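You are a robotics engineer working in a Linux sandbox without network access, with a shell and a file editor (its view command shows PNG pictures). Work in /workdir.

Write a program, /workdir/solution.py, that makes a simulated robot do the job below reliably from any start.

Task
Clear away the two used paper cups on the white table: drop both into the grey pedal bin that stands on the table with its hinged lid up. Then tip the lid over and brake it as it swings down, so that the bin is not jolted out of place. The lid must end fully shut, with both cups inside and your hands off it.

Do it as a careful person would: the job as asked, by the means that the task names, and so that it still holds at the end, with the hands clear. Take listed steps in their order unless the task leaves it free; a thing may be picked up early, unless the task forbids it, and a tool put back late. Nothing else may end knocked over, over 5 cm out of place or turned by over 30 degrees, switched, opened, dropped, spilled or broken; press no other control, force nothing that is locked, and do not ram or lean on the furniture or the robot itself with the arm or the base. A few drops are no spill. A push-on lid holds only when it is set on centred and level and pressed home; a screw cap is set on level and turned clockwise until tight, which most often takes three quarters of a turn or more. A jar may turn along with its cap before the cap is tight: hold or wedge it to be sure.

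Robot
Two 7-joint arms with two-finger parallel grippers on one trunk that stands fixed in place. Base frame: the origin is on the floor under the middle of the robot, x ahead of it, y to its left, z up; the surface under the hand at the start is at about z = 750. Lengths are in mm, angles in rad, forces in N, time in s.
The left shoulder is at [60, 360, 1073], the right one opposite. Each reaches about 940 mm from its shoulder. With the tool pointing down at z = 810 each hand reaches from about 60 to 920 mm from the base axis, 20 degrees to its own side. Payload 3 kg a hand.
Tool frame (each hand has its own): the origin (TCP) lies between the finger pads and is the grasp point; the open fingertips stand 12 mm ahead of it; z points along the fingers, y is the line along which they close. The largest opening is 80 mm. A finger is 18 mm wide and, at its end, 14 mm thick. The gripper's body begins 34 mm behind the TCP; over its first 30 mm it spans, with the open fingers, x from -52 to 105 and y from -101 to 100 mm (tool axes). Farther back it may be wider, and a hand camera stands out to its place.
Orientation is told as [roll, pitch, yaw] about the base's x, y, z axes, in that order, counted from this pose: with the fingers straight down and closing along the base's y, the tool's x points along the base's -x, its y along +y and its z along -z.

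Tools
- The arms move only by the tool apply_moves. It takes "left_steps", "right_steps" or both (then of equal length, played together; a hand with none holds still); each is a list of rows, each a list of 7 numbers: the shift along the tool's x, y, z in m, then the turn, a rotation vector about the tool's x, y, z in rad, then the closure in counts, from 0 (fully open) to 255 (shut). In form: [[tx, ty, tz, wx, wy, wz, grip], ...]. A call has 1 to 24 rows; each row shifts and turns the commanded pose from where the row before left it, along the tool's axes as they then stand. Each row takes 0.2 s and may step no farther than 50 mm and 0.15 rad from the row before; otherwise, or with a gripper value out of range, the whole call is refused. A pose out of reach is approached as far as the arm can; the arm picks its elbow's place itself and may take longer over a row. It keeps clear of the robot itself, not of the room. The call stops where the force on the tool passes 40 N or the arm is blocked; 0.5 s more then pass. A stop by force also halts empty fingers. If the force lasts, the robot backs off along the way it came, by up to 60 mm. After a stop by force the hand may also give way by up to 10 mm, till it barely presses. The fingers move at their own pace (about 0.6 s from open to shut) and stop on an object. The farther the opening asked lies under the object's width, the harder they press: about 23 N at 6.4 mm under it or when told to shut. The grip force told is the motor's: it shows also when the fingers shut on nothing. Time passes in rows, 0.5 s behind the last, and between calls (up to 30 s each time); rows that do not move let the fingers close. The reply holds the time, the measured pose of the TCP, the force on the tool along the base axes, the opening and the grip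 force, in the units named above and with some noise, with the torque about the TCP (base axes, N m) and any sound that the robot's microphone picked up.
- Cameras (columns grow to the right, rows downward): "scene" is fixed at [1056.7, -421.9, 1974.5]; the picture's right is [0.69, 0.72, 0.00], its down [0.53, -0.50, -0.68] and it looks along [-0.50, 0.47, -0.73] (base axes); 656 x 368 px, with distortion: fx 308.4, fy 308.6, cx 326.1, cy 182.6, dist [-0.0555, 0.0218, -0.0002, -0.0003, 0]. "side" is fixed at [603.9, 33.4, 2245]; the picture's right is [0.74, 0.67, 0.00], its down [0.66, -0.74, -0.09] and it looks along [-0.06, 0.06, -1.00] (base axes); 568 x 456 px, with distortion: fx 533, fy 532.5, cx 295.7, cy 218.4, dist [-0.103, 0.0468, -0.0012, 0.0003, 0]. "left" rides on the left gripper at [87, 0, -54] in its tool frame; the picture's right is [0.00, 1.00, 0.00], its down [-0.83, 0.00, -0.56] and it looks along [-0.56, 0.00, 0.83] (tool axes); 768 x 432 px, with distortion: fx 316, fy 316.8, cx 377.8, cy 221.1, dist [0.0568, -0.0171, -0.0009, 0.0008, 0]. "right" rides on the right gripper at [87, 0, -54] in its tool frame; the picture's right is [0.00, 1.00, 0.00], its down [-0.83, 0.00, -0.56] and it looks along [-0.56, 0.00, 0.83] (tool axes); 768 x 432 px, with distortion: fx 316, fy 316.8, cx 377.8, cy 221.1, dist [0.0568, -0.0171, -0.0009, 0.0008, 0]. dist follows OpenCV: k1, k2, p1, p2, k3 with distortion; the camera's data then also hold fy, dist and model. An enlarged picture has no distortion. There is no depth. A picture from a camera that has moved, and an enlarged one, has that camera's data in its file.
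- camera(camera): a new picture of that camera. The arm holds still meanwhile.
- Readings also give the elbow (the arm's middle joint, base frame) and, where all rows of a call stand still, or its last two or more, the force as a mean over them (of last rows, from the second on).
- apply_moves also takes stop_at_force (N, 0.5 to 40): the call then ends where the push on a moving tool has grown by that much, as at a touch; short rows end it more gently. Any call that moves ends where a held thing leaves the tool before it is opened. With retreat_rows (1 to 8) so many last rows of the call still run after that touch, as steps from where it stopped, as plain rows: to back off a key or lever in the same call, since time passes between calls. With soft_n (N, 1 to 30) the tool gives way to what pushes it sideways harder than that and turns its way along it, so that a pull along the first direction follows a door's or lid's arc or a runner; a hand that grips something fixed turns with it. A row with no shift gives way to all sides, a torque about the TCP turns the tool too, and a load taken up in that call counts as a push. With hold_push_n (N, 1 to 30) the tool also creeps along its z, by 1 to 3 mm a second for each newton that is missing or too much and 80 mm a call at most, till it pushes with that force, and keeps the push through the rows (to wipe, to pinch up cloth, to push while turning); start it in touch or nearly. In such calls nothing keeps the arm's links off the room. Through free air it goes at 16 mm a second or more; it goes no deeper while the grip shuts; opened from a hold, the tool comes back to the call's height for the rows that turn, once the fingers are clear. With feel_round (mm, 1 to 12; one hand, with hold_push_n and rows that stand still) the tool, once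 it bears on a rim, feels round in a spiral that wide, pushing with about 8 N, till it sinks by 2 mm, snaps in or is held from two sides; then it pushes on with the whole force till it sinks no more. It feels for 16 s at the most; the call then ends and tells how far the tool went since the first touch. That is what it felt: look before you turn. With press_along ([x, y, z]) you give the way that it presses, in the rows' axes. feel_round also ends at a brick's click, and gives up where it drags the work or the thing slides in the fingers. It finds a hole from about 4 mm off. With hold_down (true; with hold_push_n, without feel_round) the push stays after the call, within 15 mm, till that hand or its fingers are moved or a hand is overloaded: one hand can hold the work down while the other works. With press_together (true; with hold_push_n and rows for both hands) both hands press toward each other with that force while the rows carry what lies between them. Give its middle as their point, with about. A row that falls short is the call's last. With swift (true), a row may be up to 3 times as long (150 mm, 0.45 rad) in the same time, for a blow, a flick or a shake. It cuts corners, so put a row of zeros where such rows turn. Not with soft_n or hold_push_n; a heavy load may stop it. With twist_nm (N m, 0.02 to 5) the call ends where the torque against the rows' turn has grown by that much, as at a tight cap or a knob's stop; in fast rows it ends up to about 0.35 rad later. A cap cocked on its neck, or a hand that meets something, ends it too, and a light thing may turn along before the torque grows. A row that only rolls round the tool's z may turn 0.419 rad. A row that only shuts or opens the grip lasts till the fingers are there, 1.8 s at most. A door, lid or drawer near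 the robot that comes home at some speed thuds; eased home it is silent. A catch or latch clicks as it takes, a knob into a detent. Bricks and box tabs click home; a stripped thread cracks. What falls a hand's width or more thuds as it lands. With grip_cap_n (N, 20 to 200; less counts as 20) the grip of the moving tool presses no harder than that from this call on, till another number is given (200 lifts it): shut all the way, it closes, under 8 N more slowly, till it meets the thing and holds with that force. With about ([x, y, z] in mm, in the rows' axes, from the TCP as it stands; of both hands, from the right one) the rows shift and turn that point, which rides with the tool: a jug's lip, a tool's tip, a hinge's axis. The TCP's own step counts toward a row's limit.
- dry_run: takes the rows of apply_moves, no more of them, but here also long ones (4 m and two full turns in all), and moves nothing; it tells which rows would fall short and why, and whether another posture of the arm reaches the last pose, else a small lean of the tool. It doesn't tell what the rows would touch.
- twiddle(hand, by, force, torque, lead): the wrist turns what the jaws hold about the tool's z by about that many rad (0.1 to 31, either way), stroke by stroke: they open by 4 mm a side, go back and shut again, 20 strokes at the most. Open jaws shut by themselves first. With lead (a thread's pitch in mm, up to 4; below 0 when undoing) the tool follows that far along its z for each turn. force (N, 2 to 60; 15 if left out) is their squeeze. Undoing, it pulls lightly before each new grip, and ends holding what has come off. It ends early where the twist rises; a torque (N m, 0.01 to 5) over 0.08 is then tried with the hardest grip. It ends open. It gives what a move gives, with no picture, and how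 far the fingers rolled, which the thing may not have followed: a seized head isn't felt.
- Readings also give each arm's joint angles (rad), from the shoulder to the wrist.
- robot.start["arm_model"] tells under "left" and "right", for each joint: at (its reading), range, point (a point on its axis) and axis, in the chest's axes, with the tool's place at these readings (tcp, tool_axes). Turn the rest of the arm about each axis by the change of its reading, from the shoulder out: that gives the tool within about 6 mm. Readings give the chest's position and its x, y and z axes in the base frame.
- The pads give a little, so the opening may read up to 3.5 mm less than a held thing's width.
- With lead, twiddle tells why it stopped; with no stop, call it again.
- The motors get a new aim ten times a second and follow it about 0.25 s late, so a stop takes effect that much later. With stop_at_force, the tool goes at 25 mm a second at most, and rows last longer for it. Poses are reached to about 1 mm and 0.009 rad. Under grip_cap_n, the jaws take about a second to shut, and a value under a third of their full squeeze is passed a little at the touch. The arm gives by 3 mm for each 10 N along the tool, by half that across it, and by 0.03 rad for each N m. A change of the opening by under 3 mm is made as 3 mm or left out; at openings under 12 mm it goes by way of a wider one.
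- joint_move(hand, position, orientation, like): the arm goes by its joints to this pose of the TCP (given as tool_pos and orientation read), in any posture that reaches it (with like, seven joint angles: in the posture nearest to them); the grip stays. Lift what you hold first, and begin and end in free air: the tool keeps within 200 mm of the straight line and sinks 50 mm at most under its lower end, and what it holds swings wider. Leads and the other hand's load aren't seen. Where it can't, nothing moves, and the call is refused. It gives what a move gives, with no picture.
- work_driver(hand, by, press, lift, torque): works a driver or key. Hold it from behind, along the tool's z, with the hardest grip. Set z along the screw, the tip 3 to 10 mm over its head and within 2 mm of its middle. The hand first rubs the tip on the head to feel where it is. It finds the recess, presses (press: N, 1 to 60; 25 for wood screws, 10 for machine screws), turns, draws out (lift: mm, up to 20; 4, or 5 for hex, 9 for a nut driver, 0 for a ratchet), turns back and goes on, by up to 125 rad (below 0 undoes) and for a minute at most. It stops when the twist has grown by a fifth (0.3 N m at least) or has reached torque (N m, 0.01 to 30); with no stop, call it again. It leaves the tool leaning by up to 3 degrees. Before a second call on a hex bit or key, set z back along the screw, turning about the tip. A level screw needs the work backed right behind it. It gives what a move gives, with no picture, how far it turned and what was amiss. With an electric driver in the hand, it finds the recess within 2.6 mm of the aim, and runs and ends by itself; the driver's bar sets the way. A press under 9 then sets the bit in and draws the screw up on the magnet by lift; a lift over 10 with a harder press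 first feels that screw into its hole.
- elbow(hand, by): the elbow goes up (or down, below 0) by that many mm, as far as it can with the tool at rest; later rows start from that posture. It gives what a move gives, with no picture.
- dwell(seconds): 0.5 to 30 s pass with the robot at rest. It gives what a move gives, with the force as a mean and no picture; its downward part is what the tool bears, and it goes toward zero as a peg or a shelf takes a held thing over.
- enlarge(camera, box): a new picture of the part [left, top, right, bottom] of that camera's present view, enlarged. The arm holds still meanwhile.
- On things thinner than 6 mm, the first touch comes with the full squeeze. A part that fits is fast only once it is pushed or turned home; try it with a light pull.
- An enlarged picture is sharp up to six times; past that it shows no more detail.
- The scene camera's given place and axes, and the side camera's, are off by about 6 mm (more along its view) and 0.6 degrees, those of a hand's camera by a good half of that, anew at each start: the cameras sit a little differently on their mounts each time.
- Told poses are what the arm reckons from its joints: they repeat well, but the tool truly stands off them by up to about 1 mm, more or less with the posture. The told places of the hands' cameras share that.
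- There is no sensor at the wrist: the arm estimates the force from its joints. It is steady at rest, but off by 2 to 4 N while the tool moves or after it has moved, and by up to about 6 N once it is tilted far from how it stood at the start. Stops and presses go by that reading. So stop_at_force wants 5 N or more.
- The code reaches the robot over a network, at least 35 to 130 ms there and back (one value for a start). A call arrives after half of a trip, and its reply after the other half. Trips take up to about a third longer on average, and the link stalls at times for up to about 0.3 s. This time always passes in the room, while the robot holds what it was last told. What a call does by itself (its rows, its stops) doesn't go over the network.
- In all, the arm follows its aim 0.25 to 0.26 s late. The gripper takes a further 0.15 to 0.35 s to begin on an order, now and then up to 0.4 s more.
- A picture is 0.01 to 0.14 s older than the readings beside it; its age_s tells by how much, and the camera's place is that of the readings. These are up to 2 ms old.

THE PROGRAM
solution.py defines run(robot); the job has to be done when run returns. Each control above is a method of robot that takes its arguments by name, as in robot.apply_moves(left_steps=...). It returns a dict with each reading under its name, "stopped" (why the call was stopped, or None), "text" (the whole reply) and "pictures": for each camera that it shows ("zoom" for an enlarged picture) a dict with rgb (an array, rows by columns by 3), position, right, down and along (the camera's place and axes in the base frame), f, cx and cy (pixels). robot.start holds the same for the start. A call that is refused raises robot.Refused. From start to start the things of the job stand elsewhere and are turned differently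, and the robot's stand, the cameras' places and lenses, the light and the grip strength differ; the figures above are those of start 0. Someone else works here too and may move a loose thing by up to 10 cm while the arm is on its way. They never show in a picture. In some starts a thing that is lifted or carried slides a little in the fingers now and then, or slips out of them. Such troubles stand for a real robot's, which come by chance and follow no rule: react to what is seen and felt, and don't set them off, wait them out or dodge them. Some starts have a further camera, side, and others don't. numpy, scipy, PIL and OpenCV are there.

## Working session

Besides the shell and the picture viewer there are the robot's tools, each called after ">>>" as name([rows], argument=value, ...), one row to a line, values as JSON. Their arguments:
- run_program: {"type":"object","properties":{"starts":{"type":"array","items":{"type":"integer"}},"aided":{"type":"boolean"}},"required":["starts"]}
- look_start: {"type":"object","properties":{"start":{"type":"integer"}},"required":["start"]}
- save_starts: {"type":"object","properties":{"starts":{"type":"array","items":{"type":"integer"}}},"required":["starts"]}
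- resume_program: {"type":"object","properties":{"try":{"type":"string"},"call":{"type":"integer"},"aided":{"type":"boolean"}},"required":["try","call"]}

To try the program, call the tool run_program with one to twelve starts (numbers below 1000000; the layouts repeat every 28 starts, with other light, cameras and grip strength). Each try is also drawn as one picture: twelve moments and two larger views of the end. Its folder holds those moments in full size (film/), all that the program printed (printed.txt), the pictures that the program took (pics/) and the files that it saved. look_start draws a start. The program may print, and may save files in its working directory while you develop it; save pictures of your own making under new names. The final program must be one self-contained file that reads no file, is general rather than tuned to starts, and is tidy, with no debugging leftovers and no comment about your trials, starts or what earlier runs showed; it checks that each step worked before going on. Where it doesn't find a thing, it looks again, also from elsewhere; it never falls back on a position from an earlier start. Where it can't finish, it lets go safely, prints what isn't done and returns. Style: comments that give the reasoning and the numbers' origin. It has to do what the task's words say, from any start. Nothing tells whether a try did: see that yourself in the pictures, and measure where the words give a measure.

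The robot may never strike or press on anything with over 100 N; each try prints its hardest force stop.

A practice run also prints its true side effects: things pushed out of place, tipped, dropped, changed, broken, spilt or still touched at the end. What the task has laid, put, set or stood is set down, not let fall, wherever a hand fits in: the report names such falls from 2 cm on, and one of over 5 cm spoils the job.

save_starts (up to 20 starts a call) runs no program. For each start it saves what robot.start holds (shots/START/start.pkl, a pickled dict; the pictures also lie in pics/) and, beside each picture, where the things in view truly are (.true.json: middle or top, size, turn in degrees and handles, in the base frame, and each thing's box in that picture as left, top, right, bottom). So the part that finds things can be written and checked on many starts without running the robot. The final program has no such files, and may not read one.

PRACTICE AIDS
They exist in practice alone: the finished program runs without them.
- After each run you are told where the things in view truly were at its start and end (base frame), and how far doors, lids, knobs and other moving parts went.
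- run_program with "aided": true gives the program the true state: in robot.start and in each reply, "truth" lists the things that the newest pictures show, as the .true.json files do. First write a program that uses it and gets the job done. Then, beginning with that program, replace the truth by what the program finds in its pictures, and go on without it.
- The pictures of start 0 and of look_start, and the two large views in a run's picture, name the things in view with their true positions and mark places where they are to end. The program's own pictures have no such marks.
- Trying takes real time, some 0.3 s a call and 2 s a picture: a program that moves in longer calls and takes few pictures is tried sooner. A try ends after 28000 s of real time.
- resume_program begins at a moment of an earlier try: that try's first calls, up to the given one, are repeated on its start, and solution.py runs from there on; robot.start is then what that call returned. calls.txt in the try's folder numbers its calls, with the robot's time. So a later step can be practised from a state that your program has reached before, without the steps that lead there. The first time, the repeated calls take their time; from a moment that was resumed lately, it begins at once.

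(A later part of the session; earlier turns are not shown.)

>>> run_program(starts=[0,1,7,13], aided=true)

```text
start 0: the program ran to its end; ended at 185 s after 112 calls; force stops 0; side effects: none; picture: runs/013_start0/film.png
truly, at the start (base frame, mm): paper cup middle [394.0, -148.0, 793.0], turned -152.0 degrees; bin top [790.0, 147.0, 774.0], turned 34.0 degrees; paper cup middle [487.0, 112.0, 793.0], turned 24.0 degrees; pedal bin lid middle [708.0, 270.0, 1224.0], turned to 94.0 degrees (shut 0.0, open 94.0)
truly, at the end (base frame, mm): pedal bin lid middle [791.0, 146.0, 1113.0], turned to -0.0 degrees (shut 0.0, open 94.0)
truly, parts that move: pedal bin lid turns from 0 (shut) to 94 (open) degrees: 94 at the start, -0 to 94 on the way, -0 at the end; pedal turns from 0 (shut) to 6 (open) degrees: -0 at the start, -0 to -0 on the way, -0 at the end

start 1: the program ran to its end; ended at 127 s after 73 calls; force stops 0; side effects: none; picture: runs/013_start1/film.png
truly, at the start (base frame, mm): paper cup middle [273.0, -124.0, 793.0], turned -9.0 degrees; bin top [605.0, -164.0, 774.0], turned -87.0 degrees; paper cup middle [364.0, 200.0, 793.0], turned -79.0 degrees; pedal bin lid middle [753.0, -156.0, 1224.0], turned to 94.0 degrees (shut 0.0, open 94.0)
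truly, at the end (base frame, mm): paper cup middle [668.0, -169.0, 804.0], turned 78.0 degrees; bin top [605.0, -164.0, 774.0], turned -87.0 degrees; paper cup middle [561.0, -158.0, 817.0], turned -165.0 degrees; pedal bin lid middle [753.0, -156.0, 1224.0], turned to 94.0 degrees (shut 0.0, open 94.0)
truly, parts that move: pedal bin lid turns from 0 (shut) to 94 (open) degrees: 94 at the start, 94 to 94 on the way, 94 at the end; pedal turns from 0 (shut) to 6 (open) degrees: -0 at the start, -0 to -0 on the way, -0 at the end

start 7: the program ran to its end; ended at 309 s after 171 calls; force stops 0; side effects: none; picture: runs/013_start7/film.png
truly, at the start (base frame, mm): paper cup middle [308.0, -424.0, 793.0], turned -175.0 degrees; bin top [782.0, -114.0, 774.0], turned -120.0 degrees; paper cup middle [318.0, 198.0, 793.0], turned 65.0 degrees; pedal bin lid middle [911.0, -187.0, 1224.0], turned to 94.0 degrees (shut 0.0, open 94.0)
truly, at the end (base frame, mm): pedal bin lid middle [781.0, -114.0, 1113.0], turned to -0.0 degrees (shut 0.0, open 94.0)
truly, parts that move: pedal bin lid turns from 0 (shut) to 94 (open) degrees: 94 at the start, -0 to 94 on the way, -0 at the end; pedal turns from 0 (shut) to 6 (open) degrees: -0 at the start, -0 to -0 on the way, -0 at the end

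start 13: the program ran to its end; ended at 172 s after 101 calls; force stops 0; side effects: none; picture: runs/013_start13/film.png
truly, at the start (base frame, mm): paper cup middle [444.0, -226.0, 793.0], turned -108.0 degrees; bin top [861.0, 12.0, 774.0], turned 8.0 degrees; paper cup middle [597.0, -17.0, 793.0], turned 14.0 degrees; pedal bin lid middle [839.0, 158.0, 1224.0], turned to 94.0 degrees (shut 0.0, open 94.0)
truly, at the end (base frame, mm): pedal bin lid middle [861.0, 11.0, 1113.0], turned to -0.0 degrees (shut 0.0, open 94.0)
truly, parts that move: pedal bin lid turns from 0 (shut) to 94 (open) degrees: 94 at the start, -0 to 94 on the way, -0 at the end; pedal turns from 0 (shut) to 6 (open) degrees: -0 at the start, -0 to -0 on the way, -0 at the end
```

```bash
cd /workdir; for n in 0 1 7 13; do echo "== $n"; cat runs/013_start$n/out.txt; done
```

```text
== 0
[0] bin False err front 0.1 side -5.3 head -0.4
[8]   fresh q0.83 d1.0 h-0.0
[8] bin True err front -0.0 side -2.6 head -0.3
[8] survey 2 ['upr(484,114) s0.91 e4', 'upr(391,-150) s0.90 e4'] 13s
[8] choose upr(484,114) s0.91 e4 right cost 2.5 lean 7 4s
[35]   at right [524.  91. 922.] cost 2.5 0s
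[35]   fit 1 upr(489,114) s0.93 e3
[39]   fit 1 upr(489,113) s0.83 e2
[54]   at right [ 754.   93. 1200.] cost 2.0 0s
[54]   fresh q0.84 d0.9 h0.1
[54] bin True err front 0.9 side -2.1 head -0.3
[60]     apply_moves thud None [[267.6, 402.3, 1538.9], [756.2, 91.7, 1156.1]]
[69]   fresh q0.84 d4.4 h-0.1
[69] bin True err front 1.1 side -2.4 head -0.3
[69] survey 1 ['upr(391,-149) s0.90 e3'] 7s
[69] choose upr(391,-149) s0.90 e3 right cost 2.6 lean 7 3s
[86]   at right [ 437. -149.  922.] cost 2.6 0s
[86]   fit 1 upr(396,-147) s0.92 e2
[90]   fit 1 upr(394,-149) s0.74 e1
[104]   at right [ 755.   92. 1200.] cost 2.2 0s
[104]   fresh q0.84 d1.0 h0.1
[104] bin True err front 1.1 side -2.4 head -0.3
[119]   fresh q0.83 d4.1 h-0.2
[119] bin True err front 1.3 side -2.5 head -0.3
[119]   fit 2 upr(854,17) s0.56 e145
[119]   fit 2 lyi(1085,-804) s0.55 e992
[119]   fit 2 upt(334,-749) s0.43 e988
[119]   fit 2 upr(534,-717) s0.51 e887
[119] survey 1 [] 8s
[135]   at left [ 767.  115. 1257.] cost 1.2 0s
[140] count_inside 2
[140] lid 94 true 94.0
[140]   fresh q0.83 d4.1 h-0.2
[140] bin True err front 1.4 side -2.5 head -0.3
[149]   at right [ 607.  206. 1359.] cost 3.8 0s
[149]   fresh q0.83 d3.3 h-0.1
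[149] bin True err front 3.0 side -3.1 head -0.3
[160] lid 60 true 59.6
[184] lid 0 true -0.0
[184] end 219s real, 43 cpu
== 1
[0] bin False err front -0.1 side -2.0 head 0.3
[8]   fresh q0.82 d1.3 h-0.1
[8] bin True err front -0.2 side -0.6 head 0.3
[8]   fit 2 upr(364,200) s0.68 e0
[8] survey 2 ['upr(272,-125) s0.89 e1', 'upr(364,200) s0.68 e0'] 11s
[8] choose upr(272,-125) s0.89 e1 left cost 1.5 lean 7 5s
[32]   at left [304. -93. 922.] cost 1.5 0s
[32]   fit 1 upr(274,-125) s0.87 e1
[36]   fit 1 upr(274,-123) s0.72 e1
[48]   at left [ 601. -129. 1205.] cost 1.0 0s
[48]   fresh q0.83 d0.6 h0.2
[48] bin True err front -0.0 side -0.6 head 0.3
[55]     apply_moves thud None [[600.7, -130.4, 1129.9], [267.7, -402.3, 1538.5]]
[66]   fresh q0.82 d2.6 h-0.1
[66] bin True err front 0.1 side -0.7 head 0.3
[66]   fit 2 upr(365,201) s0.68 e1
[66] survey 1 ['upr(365,201) s0.68 e1'] 7s
[66] choose upr(365,201) s0.68 e1 right cost 2.2 lean 16 4s
[86]   at right [379. 150. 924.] cost 2.2 0s
[86]   fit 1 upr(363,203) s0.67 e3
[90]   fit 1 upr(366,205) s0.81 e5
[103]   at right [ 589. -189. 1212.] cost 0.4 0s
[103]   fresh q0.85 d1.5 h0.1
[103] bin True err front 0.6 side -0.6 head 0.3
[111]     apply_moves thud None [[267.8, 402.4, 1538.3], [589.2, -191.1, 1136.3]]
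[120]   fresh q0.82 d2.4 h-0.1
[120] bin True err front 0.6 side -0.6 head 0.3
[120] survey 0 [] 7s
[120] lid 0 true 94.0
[120] end 155s real, 38 cpu
== 7
[0] bin False err front -4.6 side -2.8 head 0.0
[7]   fresh q0.81 d1.2 h-0.2
[7] bin True err front -1.6 side -1.2 head -0.1
[7] survey 2 ['upr(308,-425) s0.89 e1', 'upr(321,198) s0.84 e3'] 16s
[7] choose upr(321,198) s0.84 e3 right cost 1.7 lean 7 3s
[36]   at right [309. 154. 922.] cost 1.7 0s
[36]   fit 1 upr(316,201) s0.92 e4
[40]   fit 1 upr(316,201) s0.85 e4
[55]   at right [ 751. -105. 1205.] cost 0.8 0s
[55]   fresh q0.82 d3.8 h-0.1
[55] bin True err front -0.6 side -1.9 head -0.1
[63]     apply_moves thud None [[267.4, 402.2, 1538.9], [751.0, -104.2, 1129.8]]
[73]   fresh q0.81 d4.6 h-0.1
[73] bin True err front -0.6 side -1.4 head -0.2
[73] survey 1 ['upr(308,-420) s0.90 e4'] 8s
[73] choose upr(308,-420) s0.90 e4 right cost 2.9 lean 30 2s
[90]   at right [ 384. -464.  908.] cost 2.9 0s
[90]   fit 1 upr(308,-422) s0.86 e2
[94]   fit 1 lyi(339,-449) s0.45 e48
[94] Setback: the cup is no longer as it was seen.
[103]   fresh q0.80 d4.7 h0.0
[103] bin True err front -0.5 side -1.3 head -0.2
[103] survey 1 ['upr(356,-403) s0.90 e2'] 7s
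[103] choose upr(356,-403) s0.90 e2 right cost 2.4 lean 16 2s
[119]   at right [ 409. -403.  924.] cost 2.4 0s
[119]   fit 1 upr(353,-406) s0.94 e3
[122]   fit 1 upr(355,-406) s0.90 e3
[129]     apply_moves thud stopped in row 8 (right hand): the held thing left the tool; the commanded pose is now the measured one [[267.5, 402.0, 1538.9], [407.6, -406.0, 922.9]]
[131] Setback: the cup slipped out of the fingers.
[138]   fresh q0.81 d4.8 h0.1
[138] bin True err front -0.2 side -1.2 head -0.2
[138] survey 1 ['upr(376,-403) s0.90 e1'] 7s
[138] choose upr(376,-403) s0.90 e1 right cost 2.0 lean 7 2s
[154]   at right [ 420. -415.  922.] cost 2.0 0s
[154]   fit 1 upr(378,-401) s0.93 e3
[157]   fit 1 upr(378,-401) s0.83 e3
[164]     apply_moves None stopped in row 8 (right hand): the held thing left the tool; the commanded pose is now the measured one [[267.6, 401.8, 1538.9], [418.5, -412.2, 899.1]]
[166] Setback: the cup slipped out of the fingers.
[173]   fresh q0.80 d5.2 h0.1
[173] bin True err front -0.1 side -1.2 head -0.2
[173] survey 1 ['upr(380,-399) s0.90 e4'] 5s
[173] choose upr(380,-399) s0.90 e4 right cost 2.1 lean 7 1s
[186]   at right [ 420. -422.  922.] cost 2.1 0s
[186]   fit 1 upr(383,-402) s0.92 e2
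[190]   fit 1 upr(383,-402) s0.81 e2
[198]     apply_moves None stopped in row 8 (right hand): the held thing left the tool; the commanded pose is now the measured one [[267.7, 401.8, 1538.9], [420.4, -424.2, 902.5]]
[199] Setback: the cup slipped out of the fingers.
[206]   fresh q0.81 d5.2 h0.1
[206] bin True err front -0.6 side -3.0 head -0.2
[206] survey 1 ['upr(392,-403) s0.90 e3'] 6s
[206] choose upr(392,-403) s0.90 e3 right cost 1.8 lean 7 2s
[221]   at right [ 436. -415.  922.] cost 1.8 0s
[221]   fit 1 upr(390,-402) s0.92 e2
[225]   fit 1 upr(390,-400) s0.82 e4
[238]   at right [ 768. -142. 1206.] cost 1.0 0s
[238]   fresh q0.80 d4.0 h-0.2
[238] bin True err front 0.8 side -1.6 head -0.2
[247]     apply_moves thud None [[267.5, 402.0, 1538.9], [765.8, -141.5, 1130.4]]
[257]   fresh q0.81 d6.0 h0.0
[257] bin True err front -1.8 side -1.9 head -0.2
[257] survey 0 [] 7s
[257] lid 94 true 94.0
[257]   fresh q0.81 d3.4 h0.1
[257] bin True err front -2.5 side -1.8 head -0.2
[274]   at right [ 839. -320. 1321.] cost 4.3 0s
[274]   fresh q0.79 d2.6 h-0.1
[274] bin True err front -2.9 side -1.1 head -0.3
[284] lid 0 true 60.7
[308] lid 0 true -0.0
[308] end 352s real, 80 cpu
== 13
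[0] bin False err front 1.8 side -1.1 head -0.3
[8]   fresh q0.80 d2.4 h0.1
[8] bin True err front 1.2 side 0.4 head -0.3
[8] survey 2 ['upr(596,-18) s0.91 e1', 'upr(444,-230) s0.90 e4'] 13s
[8] choose upr(596,-18) s0.91 e1 right cost 2.3 lean 7 3s
[32]   at right [564.  14. 922.] cost 2.3 0s
[32]   fit 1 upr(598,-20) s0.90 e3
[35]   fit 1 upr(597,-17) s0.73 e0
[52]   at right [ 822.  -40. 1208.] cost 1.9 0s
[52]   fresh q0.80 d1.5 h0.2
[52] bin True err front 1.0 side 1.7 head -0.1
[59]     apply_moves thud None [[267.6, 401.8, 1538.6], [823.7, -41.4, 1131.6]]
[70]   fresh q0.80 d0.9 h-0.1
[70] bin True err front 0.8 side 1.8 head -0.1
[70] survey 1 ['upr(444,-226) s0.90 e0'] 8s
[70] choose upr(444,-226) s0.90 e0 right cost 2.4 lean 7 2s
[86]   at right [ 456. -182.  922.] cost 2.4 0s
[86]   fit 1 upr(444,-228) s0.89 e2
[90]   fit 1 upr(444,-228) s0.78 e2
[106]   at right [ 823.  -40. 1208.] cost 2.1 0s
[106]   fresh q0.81 d3.4 h0.1
[106] bin True err front 0.8 side 2.0 head -0.1
[112]     apply_moves thud None [[267.6, 401.9, 1538.6], [822.7, -39.6, 1134.0]]
[122]   fresh q0.80 d1.4 h-0.1
[122] bin True err front 0.7 side 2.1 head -0.1
[122] survey 0 [] 7s
[122] lid 94 true 94.0
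[122]   fresh q0.80 d1.5 h-0.1
[122] bin True err front 0.5 side 2.2 head -0.1
[137]   at right [ 690.  137. 1321.] cost 3.6 0s
[137]   fresh q0.80 d3.3 h0.1
[137] bin True err front 0.5 side 2.4 head -0.1
[147] lid 60 true 59.5
[172] lid 0 true -0.0
[172] end 208s real, 41 cpu
```

```bash
cd /workdir && ls . src dev && wc -l src/*.py && cat dev/build.sh && cat src/a_base.py
```

```text
.:
dev
pics
runs
shots
solution.py
src
start0

dev:
build.sh
common.py
kin.py
m_right0.png
m_right14.png
m_scene0.png
m_scene14.png
meas.py
proj.py
sol.py
t.png
t1.py
t10.py
t11.py
t12.py
t2.png
t2.py
t3.png
t3.py
t4.py
t5.py
t6.py
t7.py
t8.py
t9.py
tail1.py
tail2.py
tail3.py
tail4.py
tail5.py
tile.py

src:
a_base.py
b_plan.py
c_see.py
d_move.py
e_job.py
  345 src/a_base.py
  374 src/b_plan.py
  436 src/c_see.py
  206 src/d_move.py
  253 src/e_job.py
 1614 total
#!/bin/bash
cd /workdir/src; cat [a-e]_*.py > /workdir/dev/sol.py
if [ "$1" == "final" ]; then cp /workdir/dev/sol.py /workdir/solution.py; elif [ -n "$1" ]; then cat /workdir/dev/sol.py /workdir/dev/$1 > /workdir/solution.py; fi
"""Put two paper cups into a pedal bin, then tip its lid over and ease it shut.

The cameras' pictures are matched against models of the bin and of a cup. Reach is tight and
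the raised lid stands in the arms' way, so every motion is first tried on a model of the arms
and the room. A cup is pinched by its wall, lowered into the bin's mouth and let go. The lid's
tab is then taken loosely between the fingers: one finger tips the lid past its balance, the
other bears it as it swings down. Nothing is clamped, so the bin is neither pulled nor pushed.

Lengths are in mm and angles in rad; places are in the base frame unless said otherwise.
"""
import itertools
from dataclasses import dataclass, replace

import cv2
import numpy as np
from scipy import ndimage
from scipy.sparse.csgraph import dijkstra
from scipy.spatial.transform import Rotation

HANDS = ("left", "right")
UP = np.array([0.0, 0.0, 1.0])
TOOL_DOWN = np.diag([-1.0, 1.0, -1.0])  # the tool's axes at orientation [0, 0, 0]
FULL_GAP = 80.0
FINGERTIP = 12.0  # how far the tips stand ahead of the TCP
CAMERA_AT = np.array([87.0, 0.0, -54.0])  # a hand's camera in its tool frame
CAMERA_PITCH = np.arctan2(0.56, 0.83)  # it looks this far toward the tool's -x

# The things' sizes, measured in enlarged pictures.
TABLE_Z = 750.0
CUP_HEIGHT, CUP_RIM_RADIUS, CUP_FOOT_RADIUS = 85.0, 36.0, 26.0
CUP_BOUND = 54.0  # the radius of a sphere round it
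CUP_TAPER = np.arctan2(CUP_RIM_RADIUS - CUP_FOOT_RADIUS, CUP_HEIGHT)
BIN_RADIUS, BIN_MOUTH_RADIUS, BIN_TOP = 124.0, 115.0, TABLE_Z + 345.0
BIN_FLOOR = 24.0  # above the table
HINGE_BACK, HINGE_Z = 125.0, BIN_TOP + 4.0  # the hinge, behind the bin's axis
LID_OPEN = np.radians(94.0)
# The lid's own frame: out from the hinge, along the hinge, and up through its top.
LID_RADIUS, LID_UNDERSIDE, LID_EDGE_TOP, LID_DOME = 124.0, -2.5, 10.0, 20.0
TAB_END, TAB_HALF_WIDTH, TAB_UNDERSIDE, TAB_TOP = 270.0, 35.0, 0.0, 5.0


class Trouble(Exception):
    """A step did not work; the caller may look again and try anew."""


class GiveUp(Exception):
    """Trying again would not help."""


# ---------------------------------------------------------------------------- geometry
# All of these work on stacks of vectors and matrices as well.

def norm(v):
    return np.linalg.norm(v, axis=-1)


def dot(a, b):
    return (a * b).sum(-1)


def unit(v):
    v = np.asarray(v, float)
    return v / np.maximum(norm(v), 1e-12)[..., None]


def times(number, vector):
    return np.asarray(number, float)[..., None] * vector


def level(angle):
    """The level unit vector with this heading."""
    angle = np.asarray(angle, float)
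    return np.stack([np.cos(angle), np.sin(angle), 0 * angle], -1)


def around(count):
    return np.arange(count) * 2 * np.pi / count


def grid(*values):
    """All combinations of the values, one flat array for each."""
    return [g.ravel() for g in np.meshgrid(*values, indexing="ij")]


def turn(axis, angle):
    x, y, z = axis
    k = np.array([[0, -z, y], [z, 0, -x], [-y, x, 0]])
    angle = np.asarray(angle, float)[..., None, None]
    return np.eye(3) + np.sin(angle) * k + (1 - np.cos(angle)) * (k @ k)


def turned(rotation, v):
    return (rotation @ np.asarray(v, float)[..., None])[..., 0]


def inverse(rotation):
    return np.swapaxes(rotation, -1, -2)


def tool_axes(pointing, closing):
    """The tool's axes (as columns) for fingers that point and close along these lines."""
    z = unit(pointing)
    x = unit(np.cross(closing, z))
    return np.stack([x, np.cross(z, x), z], -1)


def angle_about(axis, a, b):
    return np.arctan2(dot(np.cross(a, b), axis), dot(a, b) - dot(a, axis) * dot(b, axis))


def two_turns(outer, inner, p, q, branch):
    """Angles about two crossing axes that take p to q (Paden and Kahan); NaN if none do."""
    c = outer @ inner
    a = (dot(q, outer) - c * dot(p, inner)) / (1 - c * c)
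    b = (dot(p, inner) - c * dot(q, outer)) / (1 - c * c)
    rest = (dot(p, p) - a * a - b * b - 2 * a * b * c) / (1 - c * c)
    rest = branch * np.sqrt(np.where(rest >= 0, rest, np.nan))
    between = times(a, outer) + times(b, inner) + times(rest, np.cross(outer, inner))
    return angle_about(outer, between, q), angle_about(inner, p, between)


# ---------------------------------------------------------------------------- the things

@dataclass(frozen=True)
class Bin:
    x: float
    y: float
    heading: float  # from its axis toward the pedal
    lid: float = LID_OPEN

    @property
    def foot(self):
        return np.array([self.x, self.y, TABLE_Z])

    @property
    def front(self):
        return level(self.heading)

    @property
    def hinge(self):
        return np.array([self.x, self.y, HINGE_Z]) - HINGE_BACK * self.front

    def lid_axes(self, angle):
        out = times(np.cos(angle), self.front) + times(np.sin(angle), UP)
        along = np.broadcast_to(np.cross(UP, self.front), out.shape)
        return np.stack([out, along, np.cross(out, along)], -1)

    def on_lid(self, points):
        return self.hinge + np.asarray(points) @ self.lid_axes(self.lid).T

    def body_distance(self, points):
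        out = norm(points[..., :2] - self.foot[:2]) - BIN_RADIUS
        over = points[..., 2] - BIN_TOP
        return np.hypot(np.maximum(out, 0), np.maximum(over, 0)) + np.minimum(
            np.maximum(out, over), 0)

    def lid_distance(self, points, angle):
        """Points are (..., n, 3); the lid's angle is one number or (...)."""
        out, along, up = np.moveaxis((points - self.hinge) @ self.lid_axes(angle), -1, 0)
        radius = np.hypot(out - HINGE_BACK, along)
        top = LID_EDGE_TOP + LID_DOME * np.sqrt(np.maximum(1 - (radius / LID_RADIUS) ** 2, 0))
        disc = np.hypot(np.maximum(radius - LID_RADIUS, 0), up - np.clip(up, LID_UNDERSIDE, top))
        tab = np.sqrt((out - np.clip(out, HINGE_BACK, TAB_END)) ** 2
                      + np.maximum(np.abs(along) - TAB_HALF_WIDTH, 0) ** 2
                      + (up - np.clip(up, TAB_UNDERSIDE, TAB_TOP)) ** 2)
        return np.minimum(disc, tab)

    def lid_hides(self, points, eye, margin):
        """Whether the lid, taken as an ellipsoid, lies between the points and the eye."""
        size = np.array([LID_RADIUS, LID_RADIUS, 20.0]) + margin
        a, b = (((p - self.hinge) @ self.lid_axes(self.lid) - [HINGE_BACK, 0, 8]) / size
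                for p in (points, eye))
        return norm(a + times(np.clip(dot(a, a - b) / dot(a - b, a - b), 0, 1), b - a)) < 1

    def hides(self, points, eye, margin):
        """Whether the body or the lid does."""
        a, ray = (points - self.foot)[..., :2], (eye - points)[..., :2]
        low = (BIN_TOP + margin - points[..., 2]) / np.maximum(eye[2] - points[..., 2], 1)
        nearest = a + times(np.clip(-dot(a, ray) / dot(ray, ray), 0, low.clip(0, 1)), ray)
        return ((norm(nearest) < BIN_RADIUS + margin) & (low > 0)) | self.lid_hides(
            points, eye, margin)


@dataclass(frozen=True)
class Cup:
    x: float
    y: float
    stance: str = "upright"  # or "lying" or "upturned", as after a fall
    heading: float = 0.0  # of a lying cup's mouth
    score: float = 0.0  # how well it matched the pictures

    @property
    def middle(self):
        lying = self.stance == "lying"
        height = (CUP_RIM_RADIUS + CUP_FOOT_RADIUS) / 2 if lying else CUP_HEIGHT / 2
        return np.array([self.x, self.y, TABLE_Z + height])

    @property
    def axis(self):
        """From its foot to its mouth."""
        if self.stance == "lying":
            return np.cos(CUP_TAPER) * level(self.heading) + np.sin(CUP_TAPER) * UP
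        return UP if self.stance == "upright" else -UP

    def away(self, other):
        return float(np.hypot(self.x - other.x, self.y - other.y))


# ---------------------------------------------------------------------------- an arm

class Arm:
    """One arm's kinematics, from robot.start["arm_model"], and spheres that cover it."""

    # x, y, z, radius in the tool frame: the gripper's body with its front edges, the block on
    # its back, the camera with its bracket, and the flange with its handle.
    HAND = np.array(
        [[0, y, -68, 36] for y in (-68, -34, 0, 34, 68)]
        + [[x, y, -46, 13] for x in (-13, 13) for y in (-89, -60, -30, 0, 30, 60, 89)]
        + [[-36, y, z, 17] for y in (-9, 9) for z in (-49, -68)]
        + [[90, 0, -62, 31], [58, 0, -92, 24], [0, 0, -135, 52],
           [0, -62, -125, 34], [0, 62, -125, 34]], float)
    STRETCHED = 0.47  # the elbow's angle with the wrist farthest from the shoulder

    def __init__(self, start, hand):
        model = start["arm_model"][hand]
        chest, origin = np.array(start["chest axes"]).T, np.array(start["chest position"])
        self.hand = hand
        self.at = np.array(model["at"])
        self.low, self.high = np.array(model["range"]).T
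        self.points = np.array(model["point"]) @ chest.T + origin
        self.axes = unit(np.array(model["axis"]) @ chest.T)
        self.tcp = chest @ model["tcp"] + origin
        _, closing, pointing = np.array(model["tool_axes"]) @ chest.T
        self.tool = tool_axes(pointing, closing)
        self.shoulder = self.points[0]
        self.link_spheres = self._cover_links()
        self.link_count = sum(len(s) for s in self.link_spheres.values())
        self.radii = np.concatenate([s[:, 3] for s in self.link_spheres.values()]
                                    + [self.HAND[:, 3], [10, 10, 14, 14]])

    def _cover_links(self):
        """The links are 110 to 120 mm thick; the forearm runs beside its own axis."""
        shoulder, _, upper, elbow, wrist, _, flange = self.points
        side = unit(np.cross(upper - shoulder, elbow - upper))
        fore = self.axes[4] * np.sign(self.axes[4] @ (wrist - elbow))
        bulge = turn(self.axes[4], self.at[4]) @ side
        z = self.tool[:, 2]
        spheres = {
            1: [(shoulder + s * self.axes[1], 62) for s in (-70, 70)]
            + [(shoulder + t * (upper - shoulder), 62) for t in (0.3, 0.55)],
            2: [(shoulder + 0.8 * (upper - shoulder), 62)]
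            + [(elbow + s * side, 62) for s in (-55, 55)],
            3: [(wrist - 280 * fore, 64)],
            4: [(wrist - back * fore + out * bulge, radius) for back, out, radius in
                ((215, 10, 62), (150, 65, 50), (80, 85, 45), (0, 72, 60), (0, 0, 60))],
            5: [(flange - back * z, 56) for back in (85, 140)]}
        return {link: np.array([[*c, r] for c, r in s]) for link, s in spheres.items()}

    def links(self, q):
        """How each link has turned and shifted from where the model has it."""
        rotation, shift, moved = np.eye(3), np.zeros(3), []
        for j in range(7):
            step = turn(self.axes[j], q[..., j] - self.at[j])
            shift = shift + turned(rotation, self.points[j] - step @ self.points[j])
            rotation = rotation @ step
            moved.append((rotation, shift))
        return moved

    def pose(self, q):
        rotation, shift = self.links(q)[6]
        return rotation @ self.tcp + shift, rotation @ self.tool

    def spheres(self, q, gap):
        """Centres: the links first, then the hand, and last four for the fingers."""
        moved = self.links(q)
        fingers = [[0, s * (gap / 2 + out), z] for out, z in ((7, 3), (13, -18)) for s in (-1, 1)]
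        hand = np.vstack([self.HAND[:, :3], fingers]) @ self.tool.T + self.tcp
        parts = [(link, s[:, :3]) for link, s in self.link_spheres.items()] + [(6, hand)]
        return np.concatenate([centres @ inverse(moved[link][0]) + moved[link][1][..., None, :]
                               for link, centres in parts], -2)

    def slack(self, q):
        """How far a posture is from the joints' limits and from the stretched arm."""
        return np.minimum(np.minimum(q - self.low, self.high - q).min(-1),
                          q[..., 3] - self.STRETCHED)

    def postures(self, positions, tools, samples=40):
        """Postures that reach the poses, and for each the number of its pose.

        The last joint's angle is sampled. The distance from shoulder to wrist then gives the
        elbow's angle, its direction the two wrist joints, and what remains the shoulder's three.
        """
        index, last = grid(np.arange(len(positions)),
                           np.linspace(self.low[6] + 0.15, self.high[6] - 0.15, samples))
        last = last - self.at[6]
        axes, elbow, wrist = self.axes, self.points[3], self.points[4]
        whole = tools[index] @ self.tool.T
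        seen = turned(inverse(whole), self.shoulder - positions[index]) + self.tcp
        seen = turned(turn(axes[6], last), seen - self.points[6]) + self.points[6] - wrist
        upper, fore = (v - axes[3] * (v @ axes[3]) for v in (self.shoulder - elbow, wrist - elbow))
        cosine = (upper @ upper + fore @ fore - dot(seen, seen)) / (2 * norm(upper) * norm(fore))
        index, last, whole, seen, cosine = (
            a[np.abs(cosine) < 1] for a in (index, last, whole, seen, cosine))
        now = angle_about(axes[3], fore, upper)
        bend = now - np.sign(now) * np.arccos(cosine)
        wanted = turned(turn(axes[3], -bend), self.shoulder - elbow) + elbow - wrist
        found = []
        for wrist_branch, shoulder_branch in itertools.product((1, -1), repeat=2):
            twist, nod = two_turns(axes[4], axes[5], seen, wanted, wrist_branch)
            rest = whole @ inverse(turn(axes[3], bend) @ turn(axes[4], twist)
                                   @ turn(axes[5], nod) @ turn(axes[6], last))
            swing, lean = two_turns(axes[0], axes[1], axes[2], rest @ axes[2], shoulder_branch)
            rest = inverse(turn(axes[0], swing) @ turn(axes[1], lean)) @ rest
            roll = angle_about(axes[2], axes[1], rest @ axes[1])
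            found.append(np.stack([swing, lean, roll, bend, twist, nod, last], -1) + self.at)
        centre = (self.low + self.high) / 2
        q = (np.concatenate(found) - centre + np.pi) % (2 * np.pi) - np.pi + centre
        usable = self.slack(q) > 0.1
        return q[usable], np.tile(index, 4)[usable]

    def follow(self, q, positions, tools):
        """The postures that rows lead to from q: the arm takes the least joint motion.

        Poses are (steps, ...) for one posture or for a stack of them. Where the arm could
        not keep up, the posture is NaN.
        """
        path = []
        for position, tool in zip(positions, tools):
            for _ in range(3):
                moved = self.links(q)
                here, facing = moved[6][0] @ self.tcp + moved[6][1], moved[6][0] @ self.tool
                columns = []
                for (rotation, shift), axis, point in zip(moved, self.axes, self.points):
                    axis, lever = rotation @ axis, here - rotation @ point - shift
                    columns.append(np.concatenate([np.cross(axis, lever) / 1000, axis], -1))
                rates = np.stack(columns, -1)
                error = np.concatenate([(position - here) / 1000,
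                                        np.cross(facing, tool, axis=-2).sum(-1) / 2], -1)
                weights = np.linalg.solve(rates @ inverse(rates) + 1e-5 * np.eye(6),
                                          error[..., None])
                q = q + np.clip((inverse(rates) @ weights)[..., 0], -0.3, 0.3)
            path.append(np.where(norm(error)[..., None] < 0.002, q, np.nan))
```

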